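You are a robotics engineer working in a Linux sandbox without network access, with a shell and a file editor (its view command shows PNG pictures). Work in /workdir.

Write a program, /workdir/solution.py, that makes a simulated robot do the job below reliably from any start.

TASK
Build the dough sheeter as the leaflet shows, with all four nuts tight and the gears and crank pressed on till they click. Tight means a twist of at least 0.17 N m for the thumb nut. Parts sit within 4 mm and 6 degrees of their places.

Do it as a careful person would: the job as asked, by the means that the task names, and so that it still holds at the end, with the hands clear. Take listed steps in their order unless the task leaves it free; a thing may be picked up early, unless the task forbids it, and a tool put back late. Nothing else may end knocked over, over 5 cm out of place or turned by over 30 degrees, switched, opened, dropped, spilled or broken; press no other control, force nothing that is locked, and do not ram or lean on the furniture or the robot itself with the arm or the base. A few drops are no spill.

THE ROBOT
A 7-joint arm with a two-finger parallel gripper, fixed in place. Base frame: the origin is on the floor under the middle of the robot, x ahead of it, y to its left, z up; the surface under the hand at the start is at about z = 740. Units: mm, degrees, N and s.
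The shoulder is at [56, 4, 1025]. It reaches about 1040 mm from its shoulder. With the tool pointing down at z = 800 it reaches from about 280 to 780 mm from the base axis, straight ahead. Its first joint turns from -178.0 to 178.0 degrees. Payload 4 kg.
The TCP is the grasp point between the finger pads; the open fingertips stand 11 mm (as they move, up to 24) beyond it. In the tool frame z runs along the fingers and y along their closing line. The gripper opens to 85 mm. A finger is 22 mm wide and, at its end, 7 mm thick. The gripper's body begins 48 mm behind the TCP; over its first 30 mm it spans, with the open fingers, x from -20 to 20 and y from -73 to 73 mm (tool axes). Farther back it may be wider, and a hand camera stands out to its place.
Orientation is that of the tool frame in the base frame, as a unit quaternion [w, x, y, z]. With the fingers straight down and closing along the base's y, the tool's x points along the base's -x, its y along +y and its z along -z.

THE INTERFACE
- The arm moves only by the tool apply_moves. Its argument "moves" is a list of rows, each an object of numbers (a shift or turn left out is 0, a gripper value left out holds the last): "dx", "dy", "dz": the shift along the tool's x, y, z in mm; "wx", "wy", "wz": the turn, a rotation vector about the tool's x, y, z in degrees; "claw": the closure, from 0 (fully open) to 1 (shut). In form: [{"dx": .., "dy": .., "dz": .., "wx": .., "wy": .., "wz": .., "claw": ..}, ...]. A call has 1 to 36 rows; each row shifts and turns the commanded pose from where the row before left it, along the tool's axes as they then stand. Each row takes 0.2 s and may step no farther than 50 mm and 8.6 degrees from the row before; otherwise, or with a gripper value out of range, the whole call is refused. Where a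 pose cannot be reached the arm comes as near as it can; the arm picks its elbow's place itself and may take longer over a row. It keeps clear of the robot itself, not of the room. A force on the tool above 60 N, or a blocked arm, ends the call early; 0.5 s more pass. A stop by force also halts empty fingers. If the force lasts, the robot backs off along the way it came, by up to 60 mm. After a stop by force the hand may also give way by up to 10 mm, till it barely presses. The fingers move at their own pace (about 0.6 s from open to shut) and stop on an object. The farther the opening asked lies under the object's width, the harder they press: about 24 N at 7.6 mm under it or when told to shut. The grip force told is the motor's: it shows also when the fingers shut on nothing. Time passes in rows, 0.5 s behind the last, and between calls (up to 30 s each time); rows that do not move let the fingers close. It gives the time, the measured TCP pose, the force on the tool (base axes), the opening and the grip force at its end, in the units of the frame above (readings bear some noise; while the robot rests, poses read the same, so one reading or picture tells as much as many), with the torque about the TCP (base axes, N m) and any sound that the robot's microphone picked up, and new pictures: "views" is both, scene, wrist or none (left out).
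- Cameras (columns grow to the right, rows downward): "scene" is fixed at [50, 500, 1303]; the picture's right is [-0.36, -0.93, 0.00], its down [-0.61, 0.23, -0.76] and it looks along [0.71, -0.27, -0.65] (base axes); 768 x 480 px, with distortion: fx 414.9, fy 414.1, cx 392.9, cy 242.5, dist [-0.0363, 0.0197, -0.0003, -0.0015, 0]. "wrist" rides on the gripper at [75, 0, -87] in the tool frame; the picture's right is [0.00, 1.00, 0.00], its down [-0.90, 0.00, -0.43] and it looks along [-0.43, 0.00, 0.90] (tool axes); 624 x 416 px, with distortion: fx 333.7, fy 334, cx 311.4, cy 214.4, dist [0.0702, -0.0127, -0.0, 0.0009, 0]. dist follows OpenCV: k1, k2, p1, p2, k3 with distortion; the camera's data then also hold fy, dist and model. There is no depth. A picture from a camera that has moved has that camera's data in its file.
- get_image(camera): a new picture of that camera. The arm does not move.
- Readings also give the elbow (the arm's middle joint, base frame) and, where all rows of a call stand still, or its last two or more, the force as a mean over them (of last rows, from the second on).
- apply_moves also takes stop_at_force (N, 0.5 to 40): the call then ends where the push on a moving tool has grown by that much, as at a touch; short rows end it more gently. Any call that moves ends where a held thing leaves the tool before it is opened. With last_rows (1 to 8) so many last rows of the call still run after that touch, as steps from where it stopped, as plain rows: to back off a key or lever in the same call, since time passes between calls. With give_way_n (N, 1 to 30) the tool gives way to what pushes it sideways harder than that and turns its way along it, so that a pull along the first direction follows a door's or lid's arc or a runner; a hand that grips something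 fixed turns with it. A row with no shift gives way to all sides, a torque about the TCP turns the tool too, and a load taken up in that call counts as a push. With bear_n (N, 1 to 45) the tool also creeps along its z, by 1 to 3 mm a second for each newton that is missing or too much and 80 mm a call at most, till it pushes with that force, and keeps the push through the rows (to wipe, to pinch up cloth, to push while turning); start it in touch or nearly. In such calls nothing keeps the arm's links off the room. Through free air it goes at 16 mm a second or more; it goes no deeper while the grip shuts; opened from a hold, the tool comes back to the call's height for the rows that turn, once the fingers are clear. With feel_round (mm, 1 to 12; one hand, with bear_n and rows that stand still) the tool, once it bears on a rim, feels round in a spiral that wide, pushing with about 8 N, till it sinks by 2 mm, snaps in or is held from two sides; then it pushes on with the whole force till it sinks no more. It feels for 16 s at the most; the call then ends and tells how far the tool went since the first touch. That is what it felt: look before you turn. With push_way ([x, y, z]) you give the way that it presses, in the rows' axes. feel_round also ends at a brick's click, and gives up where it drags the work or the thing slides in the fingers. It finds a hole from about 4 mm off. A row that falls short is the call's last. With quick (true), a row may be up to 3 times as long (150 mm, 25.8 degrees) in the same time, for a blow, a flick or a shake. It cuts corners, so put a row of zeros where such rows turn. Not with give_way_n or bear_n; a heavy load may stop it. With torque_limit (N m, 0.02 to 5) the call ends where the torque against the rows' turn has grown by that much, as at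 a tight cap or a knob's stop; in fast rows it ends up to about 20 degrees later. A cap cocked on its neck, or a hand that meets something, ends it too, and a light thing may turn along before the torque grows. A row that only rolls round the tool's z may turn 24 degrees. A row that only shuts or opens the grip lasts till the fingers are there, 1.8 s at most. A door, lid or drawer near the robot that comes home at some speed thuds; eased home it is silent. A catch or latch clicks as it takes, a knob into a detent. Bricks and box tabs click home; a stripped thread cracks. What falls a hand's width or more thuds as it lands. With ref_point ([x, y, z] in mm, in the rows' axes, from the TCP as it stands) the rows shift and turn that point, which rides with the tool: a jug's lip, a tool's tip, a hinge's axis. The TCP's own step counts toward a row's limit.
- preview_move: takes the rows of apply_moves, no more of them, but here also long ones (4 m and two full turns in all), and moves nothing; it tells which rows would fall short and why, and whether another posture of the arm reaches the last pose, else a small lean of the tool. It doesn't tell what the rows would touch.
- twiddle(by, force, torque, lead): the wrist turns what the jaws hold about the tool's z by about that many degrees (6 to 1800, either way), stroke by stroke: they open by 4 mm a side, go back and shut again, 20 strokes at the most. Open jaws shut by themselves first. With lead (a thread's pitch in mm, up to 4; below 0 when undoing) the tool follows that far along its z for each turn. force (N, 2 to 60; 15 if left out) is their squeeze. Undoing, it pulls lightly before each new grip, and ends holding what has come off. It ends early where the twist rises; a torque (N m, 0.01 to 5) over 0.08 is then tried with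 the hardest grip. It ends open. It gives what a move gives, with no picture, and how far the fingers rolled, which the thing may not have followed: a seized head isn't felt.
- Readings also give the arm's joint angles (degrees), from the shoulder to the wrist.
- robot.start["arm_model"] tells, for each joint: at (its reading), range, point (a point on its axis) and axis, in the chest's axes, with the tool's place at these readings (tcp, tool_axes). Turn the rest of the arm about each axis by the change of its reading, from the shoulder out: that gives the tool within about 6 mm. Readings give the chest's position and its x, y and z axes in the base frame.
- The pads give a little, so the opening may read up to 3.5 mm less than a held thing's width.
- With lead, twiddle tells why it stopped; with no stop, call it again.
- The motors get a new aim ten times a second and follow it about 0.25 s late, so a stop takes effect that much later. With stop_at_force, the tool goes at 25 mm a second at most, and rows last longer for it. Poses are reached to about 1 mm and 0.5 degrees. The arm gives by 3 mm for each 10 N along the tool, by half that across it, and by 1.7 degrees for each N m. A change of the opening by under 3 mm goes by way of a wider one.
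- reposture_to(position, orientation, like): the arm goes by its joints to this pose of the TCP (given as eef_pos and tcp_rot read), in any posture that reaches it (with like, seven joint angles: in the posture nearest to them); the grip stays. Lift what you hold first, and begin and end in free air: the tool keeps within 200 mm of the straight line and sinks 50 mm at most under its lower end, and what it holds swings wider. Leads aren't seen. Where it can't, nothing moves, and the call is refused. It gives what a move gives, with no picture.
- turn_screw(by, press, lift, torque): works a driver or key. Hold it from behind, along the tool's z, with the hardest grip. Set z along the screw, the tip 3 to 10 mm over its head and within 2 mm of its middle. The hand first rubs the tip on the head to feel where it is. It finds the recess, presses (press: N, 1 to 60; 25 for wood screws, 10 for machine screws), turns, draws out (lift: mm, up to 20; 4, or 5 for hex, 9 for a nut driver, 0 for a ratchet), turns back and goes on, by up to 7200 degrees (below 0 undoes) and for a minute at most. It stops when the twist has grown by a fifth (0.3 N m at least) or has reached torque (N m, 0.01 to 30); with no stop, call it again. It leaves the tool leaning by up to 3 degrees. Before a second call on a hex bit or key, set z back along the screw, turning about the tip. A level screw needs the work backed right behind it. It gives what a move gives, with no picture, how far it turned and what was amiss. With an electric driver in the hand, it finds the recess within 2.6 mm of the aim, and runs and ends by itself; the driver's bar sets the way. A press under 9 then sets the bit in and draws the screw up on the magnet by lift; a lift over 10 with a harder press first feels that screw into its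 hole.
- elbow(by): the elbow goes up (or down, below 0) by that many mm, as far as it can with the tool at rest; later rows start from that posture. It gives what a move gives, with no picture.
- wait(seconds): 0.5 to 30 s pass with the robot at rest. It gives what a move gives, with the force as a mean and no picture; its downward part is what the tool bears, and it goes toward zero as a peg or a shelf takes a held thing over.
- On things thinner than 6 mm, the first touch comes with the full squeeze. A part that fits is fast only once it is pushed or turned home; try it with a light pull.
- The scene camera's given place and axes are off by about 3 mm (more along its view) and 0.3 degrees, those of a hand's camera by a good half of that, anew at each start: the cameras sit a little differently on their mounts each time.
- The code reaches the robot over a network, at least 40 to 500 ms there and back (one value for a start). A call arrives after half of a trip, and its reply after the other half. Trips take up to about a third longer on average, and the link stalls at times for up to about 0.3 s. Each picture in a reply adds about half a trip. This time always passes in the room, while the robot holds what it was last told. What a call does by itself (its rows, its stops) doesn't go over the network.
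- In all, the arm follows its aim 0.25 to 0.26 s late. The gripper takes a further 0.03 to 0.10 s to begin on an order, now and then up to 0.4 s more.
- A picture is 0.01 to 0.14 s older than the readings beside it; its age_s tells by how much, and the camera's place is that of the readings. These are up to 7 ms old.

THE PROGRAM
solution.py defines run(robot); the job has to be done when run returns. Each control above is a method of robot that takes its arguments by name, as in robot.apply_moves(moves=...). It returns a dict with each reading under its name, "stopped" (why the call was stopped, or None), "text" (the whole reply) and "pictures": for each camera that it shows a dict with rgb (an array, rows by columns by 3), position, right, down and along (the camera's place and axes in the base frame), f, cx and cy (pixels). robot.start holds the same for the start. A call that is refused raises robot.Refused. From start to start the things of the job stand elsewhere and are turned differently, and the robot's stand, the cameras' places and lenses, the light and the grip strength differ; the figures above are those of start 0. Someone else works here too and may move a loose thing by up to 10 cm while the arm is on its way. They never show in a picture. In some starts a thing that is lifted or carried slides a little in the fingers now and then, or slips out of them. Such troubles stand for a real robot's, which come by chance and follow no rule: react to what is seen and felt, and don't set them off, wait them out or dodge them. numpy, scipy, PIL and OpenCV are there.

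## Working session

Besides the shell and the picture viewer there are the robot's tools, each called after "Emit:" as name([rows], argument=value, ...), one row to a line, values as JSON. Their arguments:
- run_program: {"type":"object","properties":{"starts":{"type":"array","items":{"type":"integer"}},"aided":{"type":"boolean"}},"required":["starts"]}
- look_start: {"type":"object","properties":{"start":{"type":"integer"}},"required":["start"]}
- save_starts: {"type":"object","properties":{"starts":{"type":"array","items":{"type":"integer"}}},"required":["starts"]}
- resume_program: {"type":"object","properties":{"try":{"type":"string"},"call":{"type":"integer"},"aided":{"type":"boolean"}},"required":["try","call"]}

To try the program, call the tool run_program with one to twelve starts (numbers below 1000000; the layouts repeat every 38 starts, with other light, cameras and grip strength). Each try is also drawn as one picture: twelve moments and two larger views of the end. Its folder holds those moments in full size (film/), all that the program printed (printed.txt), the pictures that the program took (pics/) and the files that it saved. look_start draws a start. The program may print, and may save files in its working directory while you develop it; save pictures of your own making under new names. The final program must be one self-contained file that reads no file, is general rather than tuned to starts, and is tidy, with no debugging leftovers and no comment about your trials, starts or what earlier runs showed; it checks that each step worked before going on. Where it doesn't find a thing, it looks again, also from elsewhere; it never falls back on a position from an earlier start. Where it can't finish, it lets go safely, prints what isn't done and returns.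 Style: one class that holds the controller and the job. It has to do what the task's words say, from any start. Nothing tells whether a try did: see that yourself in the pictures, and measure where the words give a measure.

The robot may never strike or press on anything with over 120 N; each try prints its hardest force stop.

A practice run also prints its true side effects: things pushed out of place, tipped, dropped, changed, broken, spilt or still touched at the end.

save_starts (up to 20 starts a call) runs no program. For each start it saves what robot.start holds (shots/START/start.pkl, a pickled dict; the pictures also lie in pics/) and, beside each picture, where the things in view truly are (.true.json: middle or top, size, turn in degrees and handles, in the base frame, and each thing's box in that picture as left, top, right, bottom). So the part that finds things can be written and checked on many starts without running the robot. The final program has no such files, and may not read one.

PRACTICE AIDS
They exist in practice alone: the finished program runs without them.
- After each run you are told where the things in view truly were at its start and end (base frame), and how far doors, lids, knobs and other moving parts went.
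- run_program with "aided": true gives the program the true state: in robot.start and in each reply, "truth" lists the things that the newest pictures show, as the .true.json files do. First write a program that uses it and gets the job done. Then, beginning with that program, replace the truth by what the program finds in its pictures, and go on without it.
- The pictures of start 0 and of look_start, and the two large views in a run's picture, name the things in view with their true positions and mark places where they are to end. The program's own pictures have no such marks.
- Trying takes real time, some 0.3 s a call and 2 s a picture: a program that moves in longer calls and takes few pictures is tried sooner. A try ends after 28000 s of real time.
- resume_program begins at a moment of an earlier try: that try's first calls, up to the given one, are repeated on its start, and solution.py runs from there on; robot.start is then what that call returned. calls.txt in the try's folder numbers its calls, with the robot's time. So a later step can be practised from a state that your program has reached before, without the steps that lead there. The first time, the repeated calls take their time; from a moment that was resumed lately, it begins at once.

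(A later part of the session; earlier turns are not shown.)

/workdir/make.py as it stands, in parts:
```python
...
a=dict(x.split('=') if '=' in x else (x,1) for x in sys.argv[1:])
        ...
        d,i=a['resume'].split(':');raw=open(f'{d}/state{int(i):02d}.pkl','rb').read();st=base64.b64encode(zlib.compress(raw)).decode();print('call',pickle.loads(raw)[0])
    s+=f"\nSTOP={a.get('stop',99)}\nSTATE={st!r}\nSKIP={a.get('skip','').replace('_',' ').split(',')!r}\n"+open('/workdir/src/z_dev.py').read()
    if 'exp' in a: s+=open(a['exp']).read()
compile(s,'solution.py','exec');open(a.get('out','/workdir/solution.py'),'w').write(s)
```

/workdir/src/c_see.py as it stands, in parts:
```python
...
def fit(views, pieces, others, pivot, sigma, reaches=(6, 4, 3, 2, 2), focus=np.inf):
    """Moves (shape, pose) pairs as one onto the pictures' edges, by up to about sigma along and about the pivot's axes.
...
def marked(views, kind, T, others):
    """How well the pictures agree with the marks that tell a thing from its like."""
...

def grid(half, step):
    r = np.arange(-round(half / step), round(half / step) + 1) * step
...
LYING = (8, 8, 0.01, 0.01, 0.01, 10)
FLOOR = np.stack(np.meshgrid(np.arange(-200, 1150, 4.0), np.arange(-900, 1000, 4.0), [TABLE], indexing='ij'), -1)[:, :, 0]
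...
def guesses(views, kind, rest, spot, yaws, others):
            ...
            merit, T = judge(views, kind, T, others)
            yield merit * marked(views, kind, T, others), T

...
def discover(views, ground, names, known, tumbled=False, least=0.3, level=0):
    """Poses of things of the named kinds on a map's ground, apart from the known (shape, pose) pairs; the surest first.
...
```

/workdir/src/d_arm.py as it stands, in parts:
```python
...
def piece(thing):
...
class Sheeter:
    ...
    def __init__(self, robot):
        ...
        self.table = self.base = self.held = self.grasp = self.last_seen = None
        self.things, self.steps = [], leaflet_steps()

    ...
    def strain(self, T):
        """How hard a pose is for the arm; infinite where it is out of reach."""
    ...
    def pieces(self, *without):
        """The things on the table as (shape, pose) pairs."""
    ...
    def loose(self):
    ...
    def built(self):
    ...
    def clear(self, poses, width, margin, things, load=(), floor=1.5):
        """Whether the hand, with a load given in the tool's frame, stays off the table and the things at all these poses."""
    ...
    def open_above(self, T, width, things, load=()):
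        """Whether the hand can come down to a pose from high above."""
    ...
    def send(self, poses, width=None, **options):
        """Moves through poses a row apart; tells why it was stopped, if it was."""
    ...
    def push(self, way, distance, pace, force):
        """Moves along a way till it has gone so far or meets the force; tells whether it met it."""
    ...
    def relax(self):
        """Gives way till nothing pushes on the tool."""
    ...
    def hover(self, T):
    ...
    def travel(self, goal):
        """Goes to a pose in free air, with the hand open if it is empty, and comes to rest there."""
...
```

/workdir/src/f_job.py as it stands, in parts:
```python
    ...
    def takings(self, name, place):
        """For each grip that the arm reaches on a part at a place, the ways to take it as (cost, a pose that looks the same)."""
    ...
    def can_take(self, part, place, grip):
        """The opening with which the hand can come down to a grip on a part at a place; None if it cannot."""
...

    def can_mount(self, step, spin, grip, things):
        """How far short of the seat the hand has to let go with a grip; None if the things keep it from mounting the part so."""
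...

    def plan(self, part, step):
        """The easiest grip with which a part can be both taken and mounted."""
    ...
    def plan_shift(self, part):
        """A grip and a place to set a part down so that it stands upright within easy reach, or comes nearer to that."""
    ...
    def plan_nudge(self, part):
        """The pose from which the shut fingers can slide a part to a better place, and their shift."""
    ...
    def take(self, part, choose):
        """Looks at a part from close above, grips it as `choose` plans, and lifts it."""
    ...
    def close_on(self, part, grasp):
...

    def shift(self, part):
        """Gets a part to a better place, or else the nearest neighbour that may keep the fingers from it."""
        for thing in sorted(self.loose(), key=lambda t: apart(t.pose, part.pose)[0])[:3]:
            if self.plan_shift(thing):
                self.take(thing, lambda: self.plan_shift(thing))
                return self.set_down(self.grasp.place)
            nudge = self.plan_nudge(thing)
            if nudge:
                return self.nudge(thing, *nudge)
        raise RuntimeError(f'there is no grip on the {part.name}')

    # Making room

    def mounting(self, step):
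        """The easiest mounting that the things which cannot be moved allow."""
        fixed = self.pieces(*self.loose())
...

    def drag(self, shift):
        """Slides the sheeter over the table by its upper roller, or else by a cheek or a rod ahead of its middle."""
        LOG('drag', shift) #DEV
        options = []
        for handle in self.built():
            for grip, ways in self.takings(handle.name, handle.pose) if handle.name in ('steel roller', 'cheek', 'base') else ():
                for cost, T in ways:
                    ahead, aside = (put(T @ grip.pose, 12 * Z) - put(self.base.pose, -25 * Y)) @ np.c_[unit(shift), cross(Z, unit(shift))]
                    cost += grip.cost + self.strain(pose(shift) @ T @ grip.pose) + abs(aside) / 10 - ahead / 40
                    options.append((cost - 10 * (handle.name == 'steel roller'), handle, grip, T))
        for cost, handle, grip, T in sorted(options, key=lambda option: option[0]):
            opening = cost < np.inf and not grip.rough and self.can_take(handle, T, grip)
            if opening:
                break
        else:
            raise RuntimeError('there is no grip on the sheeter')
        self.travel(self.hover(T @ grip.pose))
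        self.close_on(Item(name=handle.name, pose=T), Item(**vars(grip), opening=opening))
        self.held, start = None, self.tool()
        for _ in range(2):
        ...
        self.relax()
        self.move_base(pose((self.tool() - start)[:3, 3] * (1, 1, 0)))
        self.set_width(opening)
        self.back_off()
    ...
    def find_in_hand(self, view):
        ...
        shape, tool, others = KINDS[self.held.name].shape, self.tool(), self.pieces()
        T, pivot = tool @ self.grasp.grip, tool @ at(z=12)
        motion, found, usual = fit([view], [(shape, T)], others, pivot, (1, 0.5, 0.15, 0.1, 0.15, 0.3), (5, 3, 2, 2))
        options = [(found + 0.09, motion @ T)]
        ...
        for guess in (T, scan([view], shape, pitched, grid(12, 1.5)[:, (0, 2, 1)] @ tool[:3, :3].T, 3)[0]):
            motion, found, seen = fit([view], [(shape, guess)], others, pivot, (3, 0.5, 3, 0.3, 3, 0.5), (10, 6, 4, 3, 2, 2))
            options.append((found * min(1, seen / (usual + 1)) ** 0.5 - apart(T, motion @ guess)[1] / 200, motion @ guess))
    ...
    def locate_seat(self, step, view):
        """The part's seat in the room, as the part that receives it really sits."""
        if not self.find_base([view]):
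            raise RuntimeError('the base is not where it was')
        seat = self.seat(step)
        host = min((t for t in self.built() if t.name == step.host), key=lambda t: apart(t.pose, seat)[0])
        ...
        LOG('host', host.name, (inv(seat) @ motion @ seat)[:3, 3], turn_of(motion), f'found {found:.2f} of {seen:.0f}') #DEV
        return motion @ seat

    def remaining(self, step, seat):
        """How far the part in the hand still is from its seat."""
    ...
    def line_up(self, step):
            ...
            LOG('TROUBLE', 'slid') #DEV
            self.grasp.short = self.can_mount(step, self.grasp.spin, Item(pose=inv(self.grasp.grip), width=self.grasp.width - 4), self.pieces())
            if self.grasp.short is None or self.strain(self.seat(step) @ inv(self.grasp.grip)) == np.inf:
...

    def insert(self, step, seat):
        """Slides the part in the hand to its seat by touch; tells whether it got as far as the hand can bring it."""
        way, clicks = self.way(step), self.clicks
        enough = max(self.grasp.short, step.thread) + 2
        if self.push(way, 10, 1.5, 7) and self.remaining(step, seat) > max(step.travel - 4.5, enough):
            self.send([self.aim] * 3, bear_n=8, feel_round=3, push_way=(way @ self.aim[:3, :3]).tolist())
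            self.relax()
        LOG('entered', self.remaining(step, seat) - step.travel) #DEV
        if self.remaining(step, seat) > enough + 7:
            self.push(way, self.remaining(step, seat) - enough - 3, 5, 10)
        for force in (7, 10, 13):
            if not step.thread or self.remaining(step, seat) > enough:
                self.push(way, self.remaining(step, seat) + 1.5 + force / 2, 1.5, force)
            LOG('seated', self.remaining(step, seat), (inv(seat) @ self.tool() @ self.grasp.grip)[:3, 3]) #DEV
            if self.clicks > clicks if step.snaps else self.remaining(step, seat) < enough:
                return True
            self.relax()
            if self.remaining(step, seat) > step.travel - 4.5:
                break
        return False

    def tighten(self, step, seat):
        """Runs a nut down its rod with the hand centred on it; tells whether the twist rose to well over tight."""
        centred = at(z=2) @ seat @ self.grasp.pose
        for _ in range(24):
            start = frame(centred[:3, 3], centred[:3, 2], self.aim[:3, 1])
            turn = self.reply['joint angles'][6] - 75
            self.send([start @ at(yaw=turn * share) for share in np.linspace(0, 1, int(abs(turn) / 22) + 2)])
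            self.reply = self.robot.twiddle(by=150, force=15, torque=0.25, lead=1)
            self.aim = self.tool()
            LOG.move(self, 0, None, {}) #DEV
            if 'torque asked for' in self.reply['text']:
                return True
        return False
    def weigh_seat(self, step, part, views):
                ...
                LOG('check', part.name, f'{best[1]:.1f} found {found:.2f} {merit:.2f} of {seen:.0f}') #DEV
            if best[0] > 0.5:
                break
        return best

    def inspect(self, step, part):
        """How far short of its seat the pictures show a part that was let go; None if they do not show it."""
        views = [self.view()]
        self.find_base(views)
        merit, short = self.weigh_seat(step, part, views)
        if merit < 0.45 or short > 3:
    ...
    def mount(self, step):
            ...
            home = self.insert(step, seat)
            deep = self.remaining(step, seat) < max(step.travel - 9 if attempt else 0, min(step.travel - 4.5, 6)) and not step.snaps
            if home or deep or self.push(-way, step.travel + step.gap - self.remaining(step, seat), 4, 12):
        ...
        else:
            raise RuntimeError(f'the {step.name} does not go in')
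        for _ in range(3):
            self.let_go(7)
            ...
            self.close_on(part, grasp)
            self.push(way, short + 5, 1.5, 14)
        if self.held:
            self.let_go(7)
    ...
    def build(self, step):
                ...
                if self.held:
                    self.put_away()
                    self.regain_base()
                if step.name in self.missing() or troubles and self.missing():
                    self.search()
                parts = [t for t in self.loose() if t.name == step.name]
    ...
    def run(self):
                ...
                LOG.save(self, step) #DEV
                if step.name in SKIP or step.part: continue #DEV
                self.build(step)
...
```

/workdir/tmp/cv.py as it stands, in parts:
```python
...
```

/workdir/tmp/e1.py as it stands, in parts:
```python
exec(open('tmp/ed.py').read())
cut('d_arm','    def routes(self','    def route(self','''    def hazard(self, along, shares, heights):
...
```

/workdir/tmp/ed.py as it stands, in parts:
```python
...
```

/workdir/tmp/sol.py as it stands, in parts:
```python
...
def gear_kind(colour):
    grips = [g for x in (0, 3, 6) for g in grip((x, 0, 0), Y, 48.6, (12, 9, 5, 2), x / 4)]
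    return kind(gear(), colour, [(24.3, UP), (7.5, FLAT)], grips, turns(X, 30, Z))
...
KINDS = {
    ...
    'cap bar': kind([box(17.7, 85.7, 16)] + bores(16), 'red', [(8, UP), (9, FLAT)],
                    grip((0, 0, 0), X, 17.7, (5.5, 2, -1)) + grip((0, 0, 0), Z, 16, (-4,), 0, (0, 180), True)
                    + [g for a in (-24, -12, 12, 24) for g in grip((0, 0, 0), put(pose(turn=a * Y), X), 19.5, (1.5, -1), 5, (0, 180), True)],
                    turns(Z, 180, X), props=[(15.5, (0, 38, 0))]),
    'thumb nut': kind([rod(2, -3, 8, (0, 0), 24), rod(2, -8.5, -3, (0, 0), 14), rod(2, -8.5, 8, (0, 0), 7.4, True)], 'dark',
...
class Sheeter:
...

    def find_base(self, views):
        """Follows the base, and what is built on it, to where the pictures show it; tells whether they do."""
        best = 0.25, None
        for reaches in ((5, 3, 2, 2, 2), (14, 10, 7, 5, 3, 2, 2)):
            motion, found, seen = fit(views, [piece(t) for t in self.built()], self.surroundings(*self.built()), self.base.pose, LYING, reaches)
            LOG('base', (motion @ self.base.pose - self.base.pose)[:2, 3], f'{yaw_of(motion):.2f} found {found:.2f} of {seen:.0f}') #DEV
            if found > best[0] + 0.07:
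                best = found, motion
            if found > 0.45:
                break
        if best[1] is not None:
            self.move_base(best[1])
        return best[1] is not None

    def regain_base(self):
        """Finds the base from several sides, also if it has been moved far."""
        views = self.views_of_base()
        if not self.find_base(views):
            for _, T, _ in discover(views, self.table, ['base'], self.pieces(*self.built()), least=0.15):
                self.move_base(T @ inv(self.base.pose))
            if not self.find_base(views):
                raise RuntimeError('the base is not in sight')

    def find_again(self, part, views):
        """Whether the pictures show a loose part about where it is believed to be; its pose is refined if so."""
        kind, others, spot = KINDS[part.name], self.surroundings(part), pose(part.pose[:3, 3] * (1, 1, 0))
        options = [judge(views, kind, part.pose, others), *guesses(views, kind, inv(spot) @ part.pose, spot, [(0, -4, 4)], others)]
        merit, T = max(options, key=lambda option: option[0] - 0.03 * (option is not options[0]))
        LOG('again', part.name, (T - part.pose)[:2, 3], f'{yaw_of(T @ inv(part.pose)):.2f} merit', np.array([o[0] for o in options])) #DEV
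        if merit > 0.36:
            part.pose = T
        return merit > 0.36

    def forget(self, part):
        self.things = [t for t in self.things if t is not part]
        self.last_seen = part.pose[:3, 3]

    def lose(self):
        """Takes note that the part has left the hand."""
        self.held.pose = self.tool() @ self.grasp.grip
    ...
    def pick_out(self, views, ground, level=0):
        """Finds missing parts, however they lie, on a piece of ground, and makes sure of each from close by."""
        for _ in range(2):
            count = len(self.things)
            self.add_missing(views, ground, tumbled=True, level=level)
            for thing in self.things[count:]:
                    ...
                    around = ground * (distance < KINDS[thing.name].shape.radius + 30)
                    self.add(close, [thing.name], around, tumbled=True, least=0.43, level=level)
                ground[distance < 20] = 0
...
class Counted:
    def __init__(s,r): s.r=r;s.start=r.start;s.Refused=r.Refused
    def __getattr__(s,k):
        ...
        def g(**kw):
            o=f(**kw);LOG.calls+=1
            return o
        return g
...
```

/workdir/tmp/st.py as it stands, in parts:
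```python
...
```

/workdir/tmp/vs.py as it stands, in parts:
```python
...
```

View /workdir/tmp/a.png

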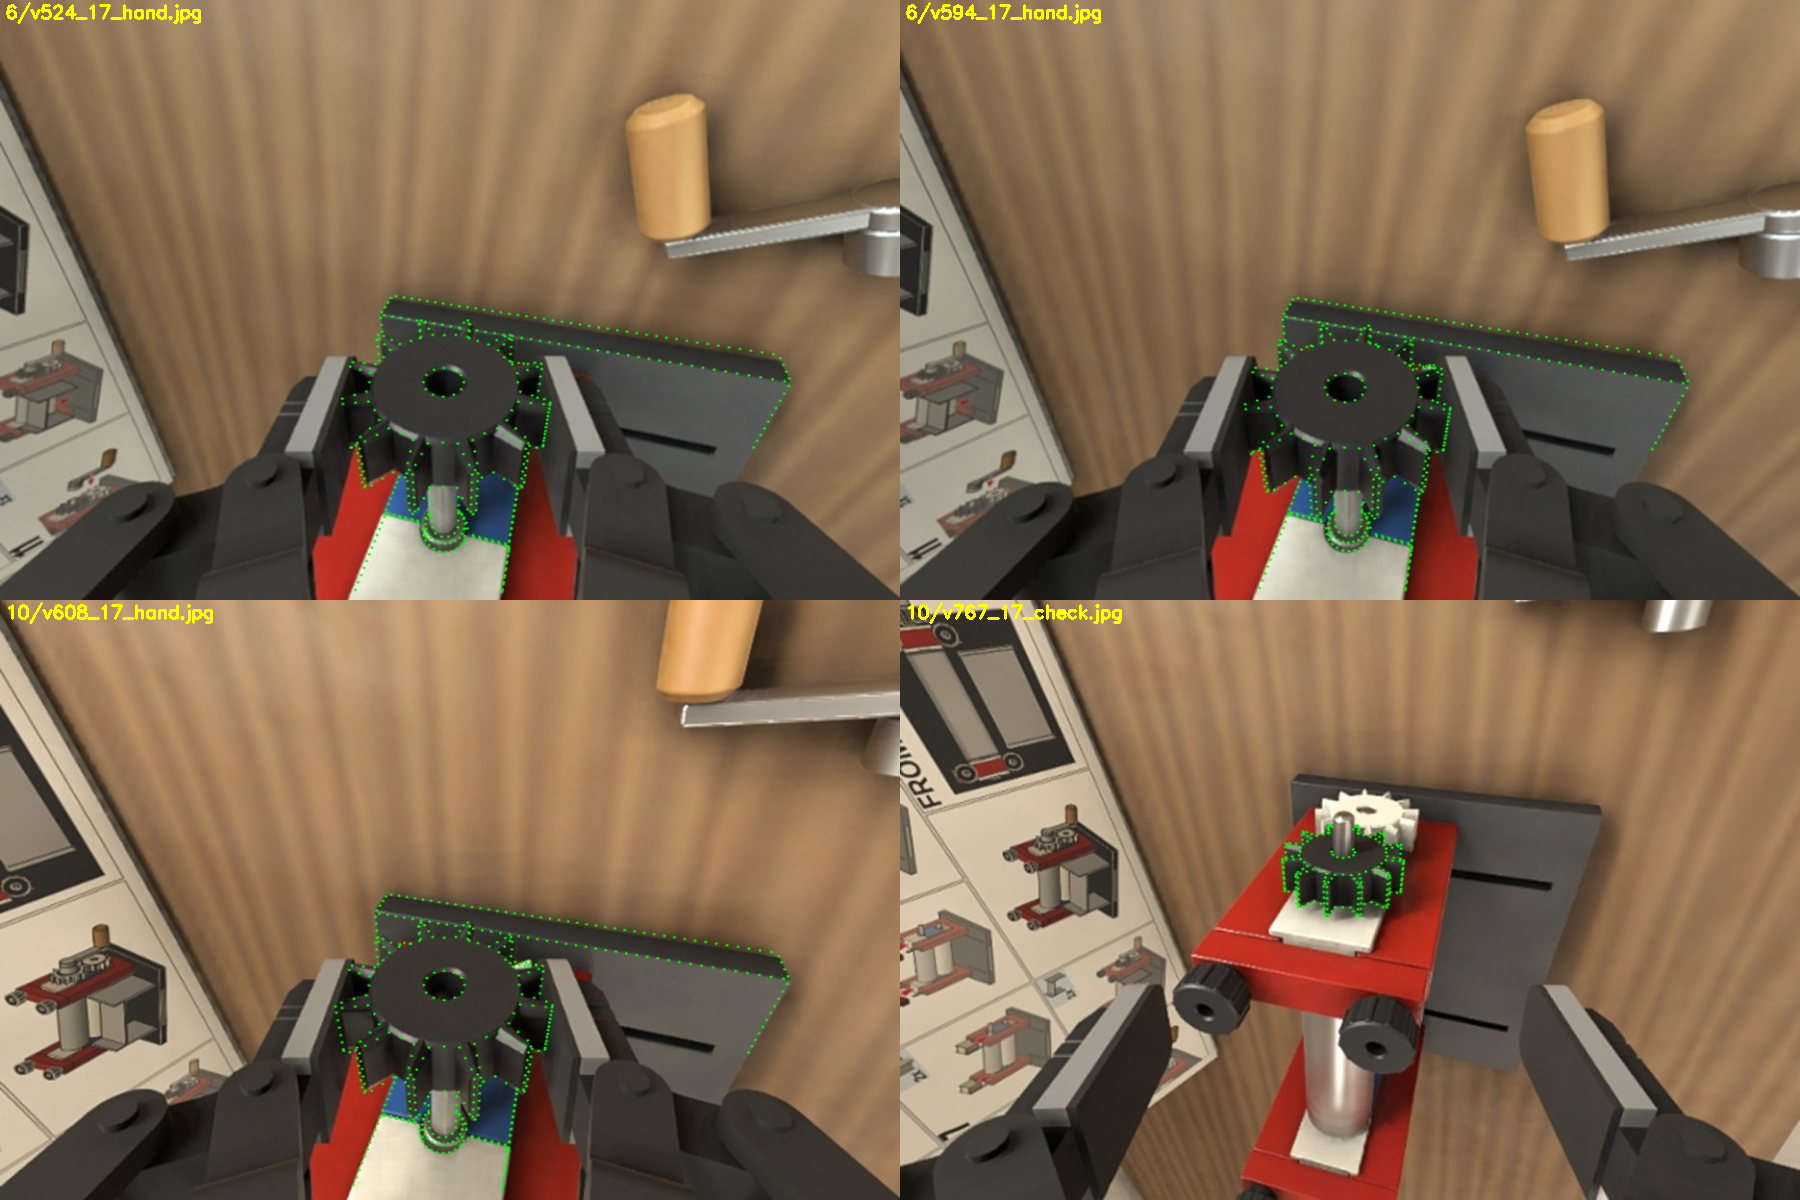

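```bash
cd /workdir && for s in 6 10; do awk '/STEP 17/{p=1} /STEP 18/{p=0} p' runs/018_start$s/log.txt | grep -E 'stop=13|snap|mv 2 +stop=10|mv 3 +stop=10' | grep -v FORCE | sed -E 's/ [0-9]+s [0-9]+r\] +/] /; s/ q \[[^]]*\]//; s/ e \[[^]]*\]//; s/  +/ /g' | head -12| cut -c1-150; done; for s in 74 75 3 5 7 14; do awk '/STEP 16/{p=1} /STEP 19/{p=0} p' runs/018_start$s/log.txt | grep -E 'grasp|seated' | sed -E 's/^[^]]*\] //; s/opening [0-9.]+//; s/  +/ /g; s/seated (.....)[0-9]* .*/-> \1/' | tr '\n' ' ' | sed 's/grasp/\n/g'; done
```

```text
[525] mv 2 stop=10 [ 532.9 -119.2 852.2] 0.2 F [0.2, 0.2, -0.5] M [0.04, -0.01, -0.01] w 47.7 
[531] mv 7 stop=13 [530.7 -85.2 852.1] 0.8 F [-0.3, -15.4, -0.3] M [-0.13, -0.01, -0.09] w 47.7 
[535] mv 2 stop=10 [ 532.5 -117.2 850.7] 0.1 F [-0.6, 0.3, 0.1] M [0.01, -0.02, -0.01] w 47.7 
[543] mv 7 stop=13 [530.6 -85.1 852.3] 0.8 F [0.6, -13.4, -2.4] M [-0.15, -0.01, -0.2] w 47.7 
[547] mv 2 stop=10 [ 533.8 -119.2 852.2] 0.4 F [-0.4, -0.3, -1.0] M [0.02, 0.01, -0.03] w 47.7 
[555] mv 7 stop=13 [529.8 -85.5 852.3] 0.3 F [1.6, -13.2, -2.5] M [-0.1, 0.03, -0.12] w 47.7 
[559] mv 2 stop=10 [ 531.8 -117.4 850.6] 0.4 F [-0.1, 0.0, -0.8] M [0.03, -0.02, 0.0] w 47.7 
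[568] mv 6 stop=13 [530.5 -85.1 852.1] 0.7 F [2.0, -14.8, 0.8] M [-0.12, 0.09, -0.06] w 47.7 
[595] mv 2 stop=10 [ 532.8 -120.6 853.4] 0.3 F [-0.5, 0.8, -0.6] M [0.0, 0.02, 0.03] w 48.1 
[600] mv 7 stop=7 [530.3 -85.9 852.5] 0.3 F [0.6, -5.2, 0.0] M [-0.17, 0.05, 0.14] w 48.1 heard: snap
[597] mv 3 stop=10 [551.1 32.5 852.8] 0.5 F [-1.0, 0.4, -0.5] M [0.0, 0.04, 0.01] w 47.5 
[605] mv 7 stop=13 [553.3 65.6 852.9] 0.2 F [-1.3, -13.5, 0.2] M [-0.13, 0.07, -0.11] w 47.5 
[609] mv 2 stop=10 [548.4 31.6 852.8] 0.3 F [-0.5, -0.1, 0.1] M [-0.03, 0.01, -0.01] w 47.5 
[616] mv 6 stop=13 [554.1 65.7 852.7] 0.5 F [-1.3, -11.9, 1.1] M [-0.2, -0.02, -0.01] w 47.5 
[620] mv 2 stop=10 [549.9 31.5 852.1] 0.1 F [0.0, 0.3, 0.1] M [-0.01, 0.0, -0.02] w 47.5 
[625] mv 6 stop=13 [554.1 65.5 852.2] 0.1 F [-2.0, -12.5, 0.5] M [-0.17, -0.04, -0.06] w 47.5 
[629] mv 2 stop=10 [549.4 32.1 852.3] 0.3 F [0.5, 0.8, -0.4] M [0.0, -0.01, 0.01] w 47.5 
[658] mv 2 stop=10 [547.6 28.4 853.2] 0.2 F [0.6, -0.2, -0.7] M [0.03, 0.01, -0.03] w 47.9 
[665] mv 3 stop=10 [553.7 64.9 852.3] 0.3 F [-1.0, -7.7, -0.8] M [-0.13, 0.04, 0.14] w 47.9 
[667] mv 4 stop=13 [553.9 65.1 852. ] 0.6 F [-3.1, -10.3, -2.0] M [-0.22, 0.06, 0.23] w 47.9 
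[671] mv 3 stop=10 [546.2 31.3 851.5] 0.3 F [0.7, 0.2, -0.5] M [-0.01, -0.02, 0.0] w 47.9 
[684] mv 2 stop=10 [549. 30.3 853.4] 0.7 F [0.4, 0.6, -1.0] M [-0.01, -0.01, -0.01] w 47.9 

 white gear [-15.13 411.46 17.98 4.94 31.08 -82.3 ] [ 2.93 0. 16.64] -> -1.02 
 black gear [-34.41 281.84 57.1 8.96 4.45 116.4 ] [ 2.24 0. 12.7 ] -> -1.78 
 crank [-11.95 376.5 52.6 -0. -0. -74.51] [29. 58. 17.5] -> -0.81 
 white gear [ 14.43 287.94 60.94 -9.37 3.49 69.59] [ 2.93 0. 16.64] -> -0.53 
 black gear [-25.02 339.25 54.05 5.02 8.65 -30.14] [1.72 0. 9.75] 
 black gear [ 43.21 496.66 54.05 0.56 9.98 -3.23] [1.72 0. 9.75] -> 0.375 
 crank [-16.63 445.94 52.5 -0. -0. -51.96] [29. 58. 17.5] -> 0.838 
 white gear [-12.19 291.14 56.7 9.76 2.2 -77.32] [ 2.24 0. 12.7 ] -> -0.53 
 black gear [-19.21 330.91 53.75 6.63 7.48 -41.56] [1.72 0. 9.75] -> -0.39 
 crank [ -4.29 418.7 52.2 -0. -0. 81.6 ] [29. 58. 17.5] -> 0.179 
 white gear [-28.43 318.69 60.74 8.06 5.92 -53.73] [ 2.93 0. 16.64] -> -1.65 
 black gear [-40.44 469.91 53.85 6.04 7.97 -37.17] [1.72 0. 9.75] -> -0.30 
 crank [-23.26 477.41 52.3 -0. -0. -78.8 ] [29. 58. 17.5] -> 0.111 
 white gear [-37.59 332.63 60.94 9.17 4. -66.45] [ 2.93 0. 16.64] -> -2.60 
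 black gear [-43.97 414.51 54.05 4.44 8.96 -26.38] [1.72 0. 9.75] -> 0.529 
 crank [-24.57 459.69 52.5 -0. 0. -79.06] [29. 58. 17.5] -> 0.176 
 white gear [-38.64 299.81 64.09 7.93 6.1 -52.43] [ 3.46 0. 19.6 ] -> 0.585 
 black gear [-43.69 326.22 54.25 8.72 4.89 -60.72] [1.72 0. 9.75] -> 1.642 -> -0.11 
 crank [-23.47 406.69 52.7 -0. -0. 127.14] [29. 58. 17.5] 
 crank [-42.76 387.02 52.7 -0. -0. 55.36] [29. 58. 17.5] 
 crank [-44.09 357.65 52.7 0. -0. 24.27] [29. 58. 17.5] -> 0.491 
```

```bash
cd /workdir && python3 - <<'EOF'
import re,numpy as np
for s in (6,10,14):
    on=False
    for l in open(f'runs/018_start{s}/log.txt'):
        if 'STEP 17' in l: on=True
        if 'STEP 18' in l: on=False
        if not on: continue
        if 'grasp' in l: print('grasp')
        m=re.search(r'^\[(\d+).*mv (\d+) +(stop=\d+) (\[[^]]*\]).*F (\[[^]]*\]) M (\[[^]]*\]) w ([\d.]+)',l)
        if m:
            F,M=np.array(eval(m[5])),np.array(eval(m[6]))
            if np.linalg.norm(F)>6 or 'snap' in l: print(s,m[1],m[3],m[4],F,'r',(np.cross(F,M)/(F@F)*1000).round(),m[7],'snap' in l)
EOF
```

```text
grasp
6 529 stop=10 [530.6 -85.3 852.1] [  2.4 -10.8   0.2] r [14.  3. -7.] 47.7 False
6 531 stop=13 [530.7 -85.2 852.1] [ -0.3 -15.4  -0.3] r [ 6.  0. -8.] 47.7 False
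6 543 stop=13 [530.6 -85.1 852.3] [  0.6 -13.4  -2.4] r [ 14.   3. -11.] 47.7 False
6 555 stop=13 [529.8 -85.5 852.3] [  1.6 -13.2  -2.5] r [ 9.  2. -7.] 47.7 False
6 566 stop=10 [530.4 -85.2 852.1] [ -0.1 -10.3  -1.2] r [ 8.  1. -7.] 47.7 False
6 568 stop=13 [530.5 -85.1 852.1] [  2.  -14.8   0.8] r [ 4.  0. -7.] 47.7 False
grasp
6 600 stop=7 [530.3 -85.9 852.5] [ 0.6 -5.2  0. ] r [-27.  -3. -31.] 48.1 True
grasp
10 605 stop=13 [553.3  65.6 852.9] [ -1.3 -13.5   0.2] r [  8.  -1. -10.] 47.5 False
10 616 stop=13 [554.1  65.7 852.7] [ -1.3 -11.9   1.1] r [  1.  -2. -16.] 47.5 False
10 625 stop=13 [554.1  65.5 852.2] [ -2.  -12.5   0.5] r [  5.  -1. -13.] 47.5 False
grasp
10 665 stop=10 [553.7  64.9 852.3] [-1.  -7.7 -0.8] r [-17.   4. -17.] 47.9 False
10 667 stop=13 [553.9  65.1 852. ] [ -3.1 -10.3  -2. ] r [-19.  10. -20.] 47.9 False
10 679 stop=10 [554.1  64.8 853. ] [-1.6 -8.3 -0.6] r [ -6.   3. -22.] 47.9 False
10 692 stop=10 [553.9  64.9 852.9] [-2.7 -7.6 -1.6] r [-19.  12. -23.] 47.9 False
10 694 stop=13 [553.7  65.1 852.5] [ -2.2 -12.7   0.3] r [-16.   2. -24.] 47.9 False
10 706 stop=10 [553.9  65.1 852.8] [-2.2 -9.5 -2. ] r [ -5.   6. -21.] 47.9 False
10 708 stop=13 [553.   65.3 852. ] [ -4.  -11.2   1.3] r [ -6.  -0. -19.] 47.9 False
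grasp
10 738 stop=7 [554.7  65.6 852.6] [-1.4 -7.6 -0.6] r [ 13.  -1. -14.] 48.0 False
10 740 stop=10 [554.3  65.5 851.9] [ -2.4 -10.4  -0.5] r [  7.  -1. -17.] 48.0 False
10 742 stop=13 [554.3  65.7 851.9] [ -1.1 -14.4  -0.3] r [  6.  -0. -16.] 48.0 False
10 758 stop=7 [553.3  65.7 851.9] [-1.2 -6.2 -1.5] r [ 8. -1. -3.] 48.0 False
10 760 stop=10 [553.4  65.8 851.8] [-0.9 -9.9 -0.8] r [-2.  1. -9.] 48.0 False
10 762 stop=13 [553.8  65.9 851.4] [ -3.7 -14.2   1.5] r [ -5.   0. -12.] 48.0 True
grasp
14 538 stop=10 [386.5  84.2 851.2] [-1.2  1.4 -0.5] r [ 7. 12. 16.] 47.2 True
```

```bash
cd /workdir && awk '/STEP 18/{p=1} /STEP 19/{p=0} p' runs/018_start14/log.txt | grep -E 'base|grasp|in hand|TROUBLE|found [a-z]' | sed -E 's/ [0-9]+s [0-9]+r\] +/] /; s/  +/ /g' | cut -c1-150; python3 tmp/vs.py $(ls runs/018_start14/v*_18_hand.jpg)
```

```text
[545] grasp crank [-23.47 406.69 52.7 -0. -0. 127.14] opening 38 [29. 58. 17.5]
[551] in hand [ 0.56 -0.09 -0.04] [0.03 0.03 0.09] found 0.60
[551] base [-0.6 -0.66] -0.76 found 0.27 of 289
[551] base [-2.27 -4.39] -3.09 found 0.30 of 309
[551] TROUBLE the base is not where it was
[552] TROUBLE the crank slipped out
[556] found crank:[ 360. -200. 750.]:[0. 0. 1.]:0.67
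[560] found crank:[ 360. -200. 750.]:[0. 0. 1.]:0.60
[562] grasp crank [-42.76 387.02 52.7 -0. -0. 55.36] opening 38 [29. 58. 17.5]
[568] in hand [-0.59 -0.05 -0.02] [ 0.02 -0. 0.08] found 0.55
[568] base [-0.18 0.72] 0.31 found 0.21 of 276
[568] base [-2.27 -4.92] -3.39 found 0.27 of 297
[568] TROUBLE the base is not where it was
[580] base [-1.57 0.36] -0.15 found 0.53 of 3734
[582] grasp crank [-44.09 357.65 52.7 0. -0. 24.27] opening 38 [29. 58. 17.5]
[589] in hand [-0.17 0.14 0.02] [ 0.01 -0. 0.16] found 0.59
[589] base [0.3 0.17] -0.04 found 0.33 of 254
[589] base [-0.48 -3.38] -2.02 found 0.32 of 253
[600] base [-0.44 0.13] -0.08 found 0.36 of 661
[600] base [-0.43 0.14] -0.08 found 0.36 of 661
[602] base [ 0.14 -0.37] -0.15 found 0.45 of 2111
[602] base [ 0.14 -0.37] -0.14 found 0.45 of 2111
```

View /workdir/tmp/a.png

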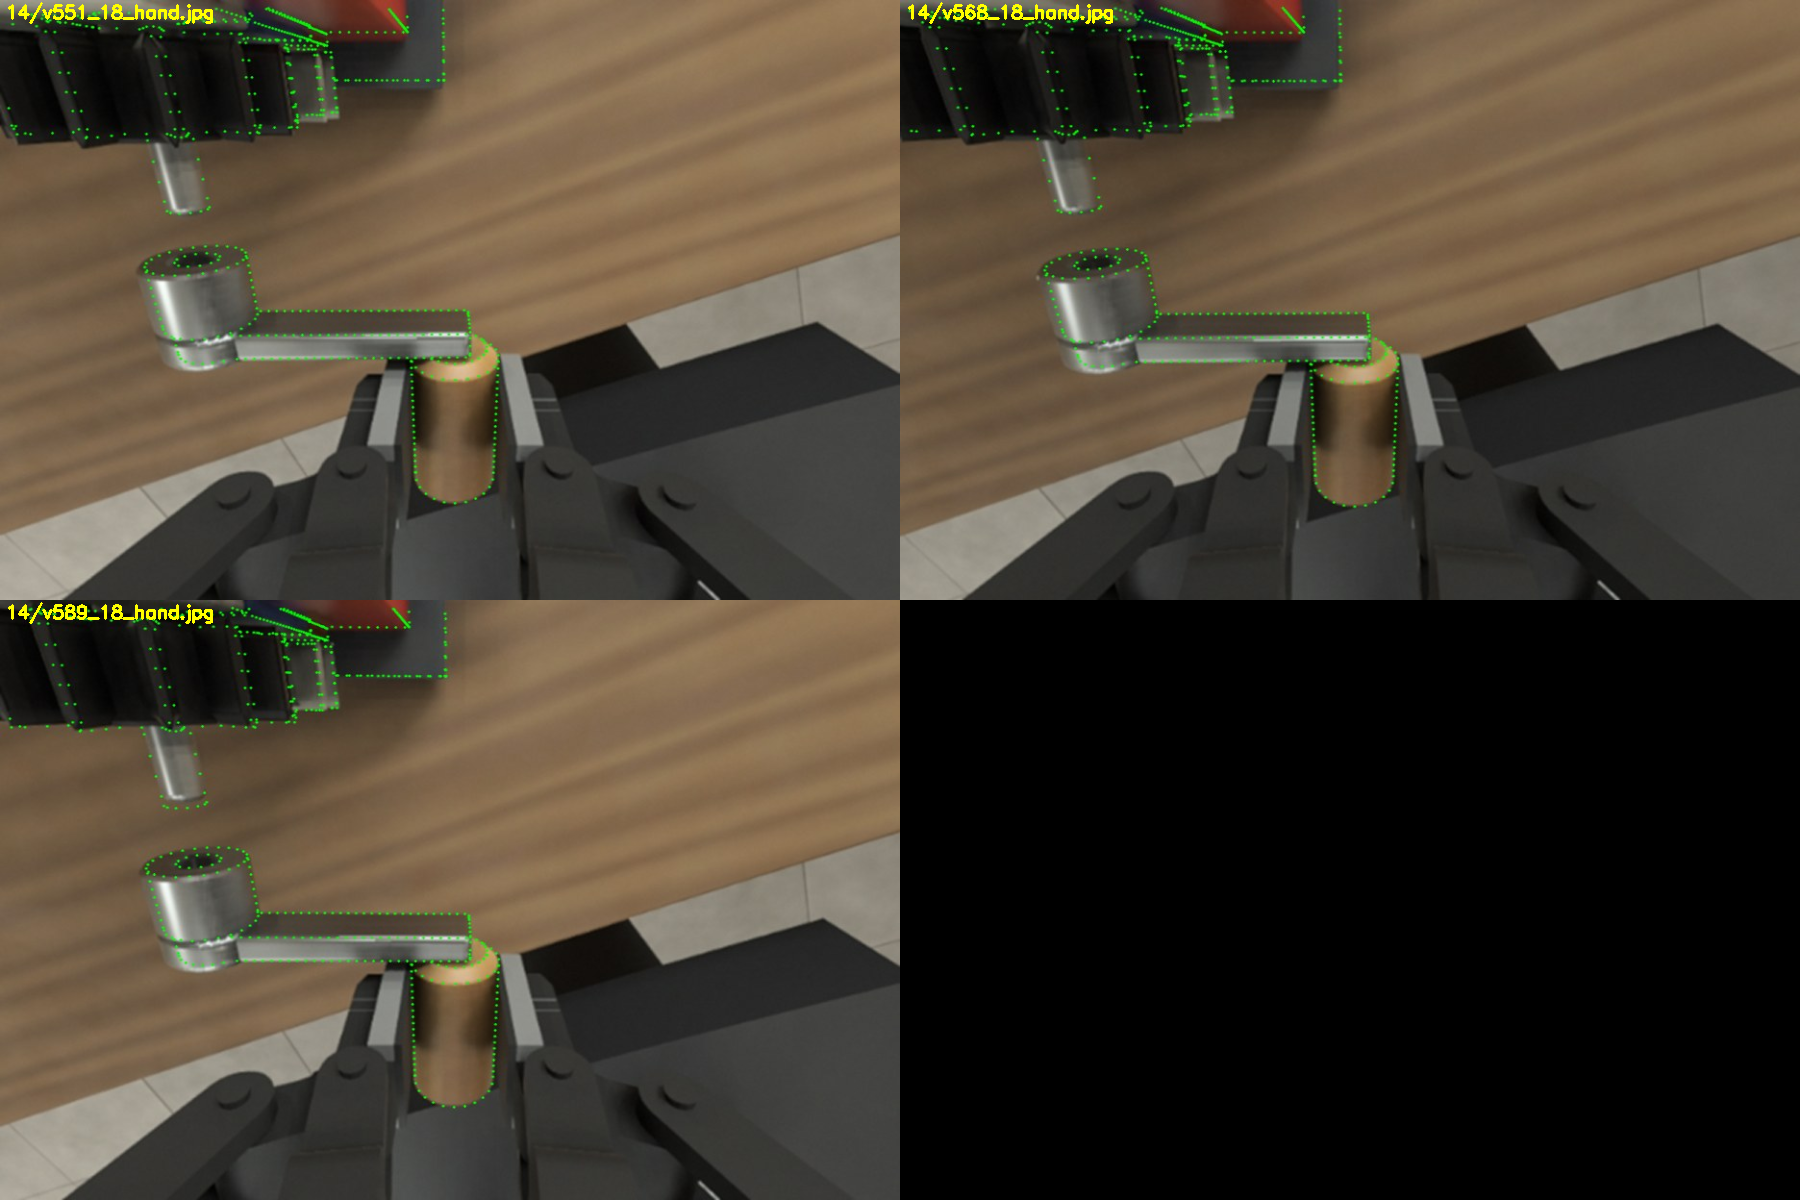

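```bash
cd /workdir
export OMP_NUM_THREADS=1 && cat > tmp/t2.py <<'EOF'
exec(open('tmp/st.py').read())
me=load('runs/018_start47',10)
caps=[t for t in me.loose() if t.name=='cap bar'];p=min(caps,key=lambda t:np.linalg.norm(t.pose[:2,3]-(415,445)))
kind=KINDS['cap bar'];p.pose=at(439,448,740,30)@kind.rests[1]
tk=list(me.takings(p.name,p.pose));print(len(tk),'takings')
for rest in kind.rests[:1]+kind.props+kind.rests[1:]:
    print('rest',rest[2])
    for g,ways in tk:
        R=rest@g.pose
        if R[2,2]<-0.6:
            c=me.clear([at(z=TABLE)@R],g.width+9,1,[])
            if g.cost>=5 or (c and abs(g.pose[2,2])<2 and g.cost==0): print('  ',g.width,g.cost,'lean',round(np.degrees(np.arccos(-R[2,2]))),'clear',c,[ (round(np.degrees(np.arccos(-(T@g.pose)[2,2]))),me.can_take(p,T,g)) for _,T in ways])
EOF
python3 tmp/t2.py | head -60
```

```text
0 takings
rest [0. 0. 1. 8.]
rest [-0.62  0.    0.79 15.5 ]
rest [-1.  0.  0.  9.]
```

```bash
cd /workdir && export OMP_NUM_THREADS=1 && cp -r src src_v3 && cat > tmp/e2.py <<'EOF'
exec(open('tmp/ed.py').read())
# parts
cut('b_parts',"grip((0, 0, 0), Z, 16, (-4,)","                    turns(Z, 180, X), props","grip((0, 0, 0), Z, 16, (-4,), 0, (90, 270), True),\n")
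sub('b_parts',"for x in (0, 3, 6) for g in grip((x, 0, 0), Y, 48.6, (12, 9, 5, 2), x / 4)]","for x in (6, 3) for g in grip((x, 0, 0), Y, 48.6, (12, 9, 5, 2), 2 - x / 3)]")
# seeing
sub('c_see','''def grid(half, step):''','''def isolated(views, kind, T, others):
    """How well a dark thing on the table stands out from what is round it, as the dark floor beyond the edge does not."""
    if kind.colour != 'dark' or put(T, kind.shape.skin)[:, 2].min() > TABLE + 5:
        return 1
    ring = np.array([put(at(*T[:2, 3], TABLE + 1, yaw), (kind.shape.radius + 6) * X) for yaw in range(0, 360, 20)])
    return min(1, (1 - share(views, 'dark', ring, others + [(kind.shape, T)])) / 0.8) ** 2


def grid(half, step):''')
sub('c_see',"yield merit * marked(views, kind, T, others), T","yield merit * marked(views, kind, T, others) * isolated(views, kind, T, others), T")
# base
cut('e_look','    def find_base(self','    def find_again','''    def find_base(self, views):
        """Follows the base, and what is built on it, to where the pictures show it; gives how well they do, or 0."""
        best = 0.25, None
        for sigma, reaches, needed in (((2, 2, 0.01, 0.01, 0.01, 0.7), (5, 3, 2, 2, 2), 1), (LYING, (14, 10, 7, 5, 3, 2, 2), 600)):
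            motion, found, seen = fit(views, [piece(t) for t in self.built()], self.surroundings(*self.built()), self.base.pose, sigma, reaches)
            LOG('base', (motion @ self.base.pose - self.base.pose)[:2, 3], f'{yaw_of(motion):.2f} found {found:.2f} of {seen:.0f}') #DEV
            found *= min(1, seen / needed) ** 0.5
            if found > best[0] + 0.07:
                best = found, motion
            if found > 0.45:
                break
        if best[1] is None:
            return 0
        self.move_base(best[1])
        return best[0]

    def regain_base(self):
        """Finds the base from several sides, also if it has been moved far or has lagged behind the hand that dragged it."""
        views, believed, options = self.views_of_base(), self.base.pose, []

        def places():
            for share in np.linspace(0, 1, int(np.linalg.norm(self.lag) / 14) + 1):
                yield pose(-share * self.lag) @ believed
            for _, T, _ in discover(views, self.table, ['base'], self.pieces(*self.built()), least=0.15):
                yield T

        for place in places():
            self.move_base(place @ inv(self.base.pose))
            options.append((self.find_base(views), self.base.pose))
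            if options[-1][0] > 0.45:
                break
        merit, place = max(options, key=lambda option: option[0])
        self.base_found = merit > 0.35 and apart(place, believed)[1] < 45
        self.move_base((place if self.base_found else believed) @ inv(self.base.pose))
        if not self.base_found:
            raise RuntimeError('the base is not in sight')
        self.lag = np.zeros(3)

''')
sub('d_arm',"        self.things, self.steps = [], leaflet_steps()","        self.base_found, self.lag = True, np.zeros(3)\n        self.things, self.ruled_out, self.steps = [], [], leaflet_steps()")
sub('e_look','''from close by."""
        for _ in range(2):''','''from close by."""
        for point in self.ruled_out:
            ground[np.linalg.norm(FLOOR[..., :2] - point[:2], axis=2) < 25] = 0
        for _ in range(2):''')
sub('e_look',"tumbled=True, least=0.43, level=level)","tumbled=True, least=0.43 if level else 0.34, level=level)")
# job
cut('f_job','    def can_mount(self','    def plan(self','''    def can_mount(self, step, spin, grip, things, leeway=0):
        """How far short of the seat the hand has to let go with a grip; None if the things keep it from mounting the part so.

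        A roller gives way along its axis, so a part that snaps on to it needs room beyond its seat.
        """
        T, way = self.base.pose @ step.seat @ spin @ grip.pose, self.way(step)
        for short in range(0, step.short + 1, 2):
            last = pose(way * (2.5 * step.snaps - short)) @ T
            if self.clear([last, pose(-way * 12) @ last, last @ at(z=-35)], grip.width + 7 - 2 * leeway, max(1.5 - leeway, 0.01), things):
                load, first = [(KINDS[step.name].shape, inv(grip.pose))], pose(-way * (step.travel + step.gap)) @ T
                free = leeway or self.open_above(first, grip.width, things, load) and self.clear([self.hover(last)], 85, 3, things)
                return short if free else None
        return None

''')
sub('f_job',"Item(pose=inv(self.grasp.grip), width=self.grasp.width - 4), self.pieces())","Item(pose=inv(self.grasp.grip), width=self.grasp.width), self.pieces(), 3)")
cut('f_job','    def shift(self, part)','    # Making room','''    def shift(self, part):
        """Gets a part to a better place, or else a neighbour that may keep the fingers from it."""
        near = [t for t in self.loose() if clearance([piece(t)], [piece(part)], 75) < 75]
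        for thing in sorted(near, key=lambda t: apart(t.pose, part.pose)[0])[:3]:
            if self.plan_shift(thing):
                self.take(thing, lambda: self.plan_shift(thing))
                return self.set_down(self.grasp.place)
            nudge = self.plan_nudge(thing)
            if nudge:
                return self.nudge(thing, *nudge)
        self.forget(part)
        self.ruled_out.append(self.last_seen)
        raise RuntimeError(f'there is no grip on the {part.name}')

''')
cut('f_job','    def drag(self, shift)','        for cost, handle, grip, T in','''    def drag(self, shift):
        """Slides the sheeter over the table by a firm part ahead of its middle, with a finger behind that part."""
        LOG('drag', shift) #DEV
        options, capped = [], sum(t.name == 'cap bar' for t in self.built()) == 2
        for handle in self.built():
            if handle.name not in ('base', 'cheek') + ('cap bar', 'steel roller') * capped:
                continue
            for grip, ways in self.takings(handle.name, handle.pose):
                for cost, T in ways:
                    tool = T @ grip.pose
                    ahead, aside = (put(tool, 12 * Z) - put(self.base.pose, -25 * Y)) @ np.c_[unit(shift), cross(Z, unit(shift))]
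                    cost += grip.cost + self.strain(pose(shift) @ tool) + abs(aside) / 10 - ahead / 40 - 20 * abs(tool[:3, 1] @ unit(shift))
                    options.append((cost, handle, grip, T))
''')
sub('f_job','''        self.move_base(pose((self.tool() - start)[:3, 3] * (1, 1, 0)))
''','''        self.base_found, self.lag = False, (self.tool() - start)[:3, 3] * (1, 1, 0)
        self.move_base(pose(self.lag))
''')
sub('f_job',"        self.travel(self.hover(T @ grip.pose))\n        self.close_on(Item(name=handle.name","        self.travel(self.hover(T @ grip.pose))\n        self.base_found = False\n        self.close_on(Item(name=handle.name")
sub('f_job',"self.base_found, self.lag = False, (self.tool() - start)","self.lag = (self.tool() - start)")
sub('f_job','''        T, pivot = tool @ self.grasp.grip, tool @ at(z=12)
        motion, found, usual = fit([view], [(shape, T)], others, pivot, (1, 0.5, 0.15, 0.1, 0.15, 0.3), (5, 3, 2, 2))''','''        T, pivot, sag = tool @ self.grasp.grip, tool @ at(z=12), 1.5 * (self.grasp.width < 6)
        motion, found, usual = fit([view], [(shape, T)], others, pivot, (1, 0.5, 0.15, 0.1 + sag, 0.15, 0.3), (5, 3, 2, 2))''')
sub('f_job',"(3, 0.5, 3, 0.3, 3, 0.5)","(3, 0.5, 3, 0.3 + sag, 3, 0.5)")
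sub('f_job','''        if not self.find_base([view]):
            raise RuntimeError('the base is not where it was')
        seat = self.seat(step)''','''        in_place = self.find_base([view])
        seat = self.seat(step)''')
sub('f_job','''        return motion @ seat

    def remaining''','''        if not in_place and found < 0.3:
            self.base_found = False
            raise RuntimeError('the base is not where it was')
        return motion @ seat

    def remaining''')
cut('f_job','    def insert(self','    def tighten','''    def insert(self, step, seat):
        """Slides the part in the hand to its seat by touch; tells whether it got as far as the hand can bring it."""
        way, clicks = self.way(step), self.clicks
        enough = max(self.grasp.short, step.thread) + 2
        if self.push(way, 10, 1.5, 7) and self.remaining(step, seat) > max(step.travel - 4.5, enough):
            self.bear(way, [self.aim] * 3, feel_round=3)
        LOG('entered', self.remaining(step, seat) - step.travel) #DEV
        if self.remaining(step, seat) > enough + 7:
            self.push(way, self.remaining(step, seat) - enough - 3, 5, 10)
        for force in (7, 10, 13):
            if not step.thread or self.remaining(step, seat) > enough:
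                self.push(way, self.remaining(step, seat) + 1.5 + force / 2, 1.5, force)
            LOG('seated', self.remaining(step, seat), (inv(seat) @ self.tool() @ self.grasp.grip)[:3, 3]) #DEV
            if self.clicks > clicks if step.snaps else self.remaining(step, seat) < enough:
                return True
            self.relax()
            if force == 7 and not step.snaps:
                self.wiggle(way)
            elif self.remaining(step, seat) > step.travel - 4.5:
                break
        return False

    def bear(self, way, poses, **options):
        """Moves through poses while pressing the part in the hand along a way."""
        self.send(poses, bear_n=8, push_way=(way @ self.aim[:3, :3]).tolist(), **options)
        self.relax()

    def wiggle(self, way):
        """Turns the part in the hand to and fro while pressing it, so that its far end finds its place too."""
        angles = np.interp(range(25), (0, 2, 8, 20, 24), (0, 0, 1.8, -1.8, 0))
        self.bear(way, [self.aim @ pose(turn=angle * way @ self.aim[:3, :3]) for angle in angles])

''')
sub('f_job','''            if best[0] > 0.5:
                break
        return best
''','''            if best[0] > 0.5:
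                break
        if best[0] < 0.65 and step.travel < 10:
            motion, found, _ = fit(views, [(kind.shape, part.pose)], others, part.pose, (1, 1, 4, 3, 3, 1), (12, 9, 6, 4, 3, 2, 2))
            LOG('tilted', (motion @ part.pose - part.pose)[:3, 3], turn_of(motion), found) #DEV
            if found > best[0] + 0.1:
                best = found, (put(part.pose, kind.shape.skin) - put(motion @ part.pose, kind.shape.skin)).dot(way).max() - 1.5
        return best
''')
sub('f_job',"min(step.travel - 4.5, 6)) and not","min(step.travel - 6, 6)) and not")
sub('f_job','''            self.push(way, short + 5, 1.5, 14)
''','''            if not step.snaps and not step.thread:
                self.wiggle(way)
            self.push(way, short + 5, 1.5, 14)
''')
sub('f_job','''                    self.put_away()
                    self.regain_base()
''','''                    self.put_away()
                if not self.base_found:
                    self.regain_base()
''')
sub('f_job','''        else:
            raise RuntimeError(f'the {step.name} does not go in')''','''        else:
            self.base_found = False
            raise RuntimeError(f'the {step.name} does not go in')''')
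sub('f_job',"if step.name in SKIP or step.part: continue","if step.name in SKIP or str(LOG.i) in SKIP or step.part: continue")
# dev: test drops
sub('z_dev','''            o=f(**kw);LOG.calls+=1
''','''            me=LOG.me
            if DROP and k=='apply_moves' and me.held and len(kw)==1 and len(kw['moves'])>11 and LOG.i not in s.dropped:
                s.dropped.add(LOG.i)
                if s.rng.random()<DROP*(2.5 if LOG.i==12 else 1):
                    m=[dict(r) for r in kw['moves']];j=int(s.rng.integers(1,len(m)-5));m[j]['claw']=max(0,1-(me.grasp.width+14)/85);m[j+3]['claw']=1.0;kw=dict(moves=m);LOG('TESTDROP',j,len(m))
            o=f(**kw);LOG.calls+=1
''')
sub('z_dev',"s.Refused=r.Refused","s.Refused=r.Refused;s.dropped=set();s.rng=np.random.default_rng(int(r.start['pictures']['wrist']['rgb'].sum()))")
s=open('make.py').read().replace('''\\nSTATE={st!r}''','''\\nDROP={a.get('drop',0)}\\nSTATE={st!r}''');open('make.py','w').write(s)
EOF
python3 tmp/e2.py && python3 tmp/t2.py | head -30
```

```text
4 takings
rest [0. 0. 1. 8.]
rest [-0.62  0.    0.79 15.5 ]
rest [-1.  0.  0.  9.]
   16 0.0 lean 0 clear True [(0, 32), (0, 32)]
   16 0.0 lean 0 clear True [(0, 32), (0, 32)]
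```

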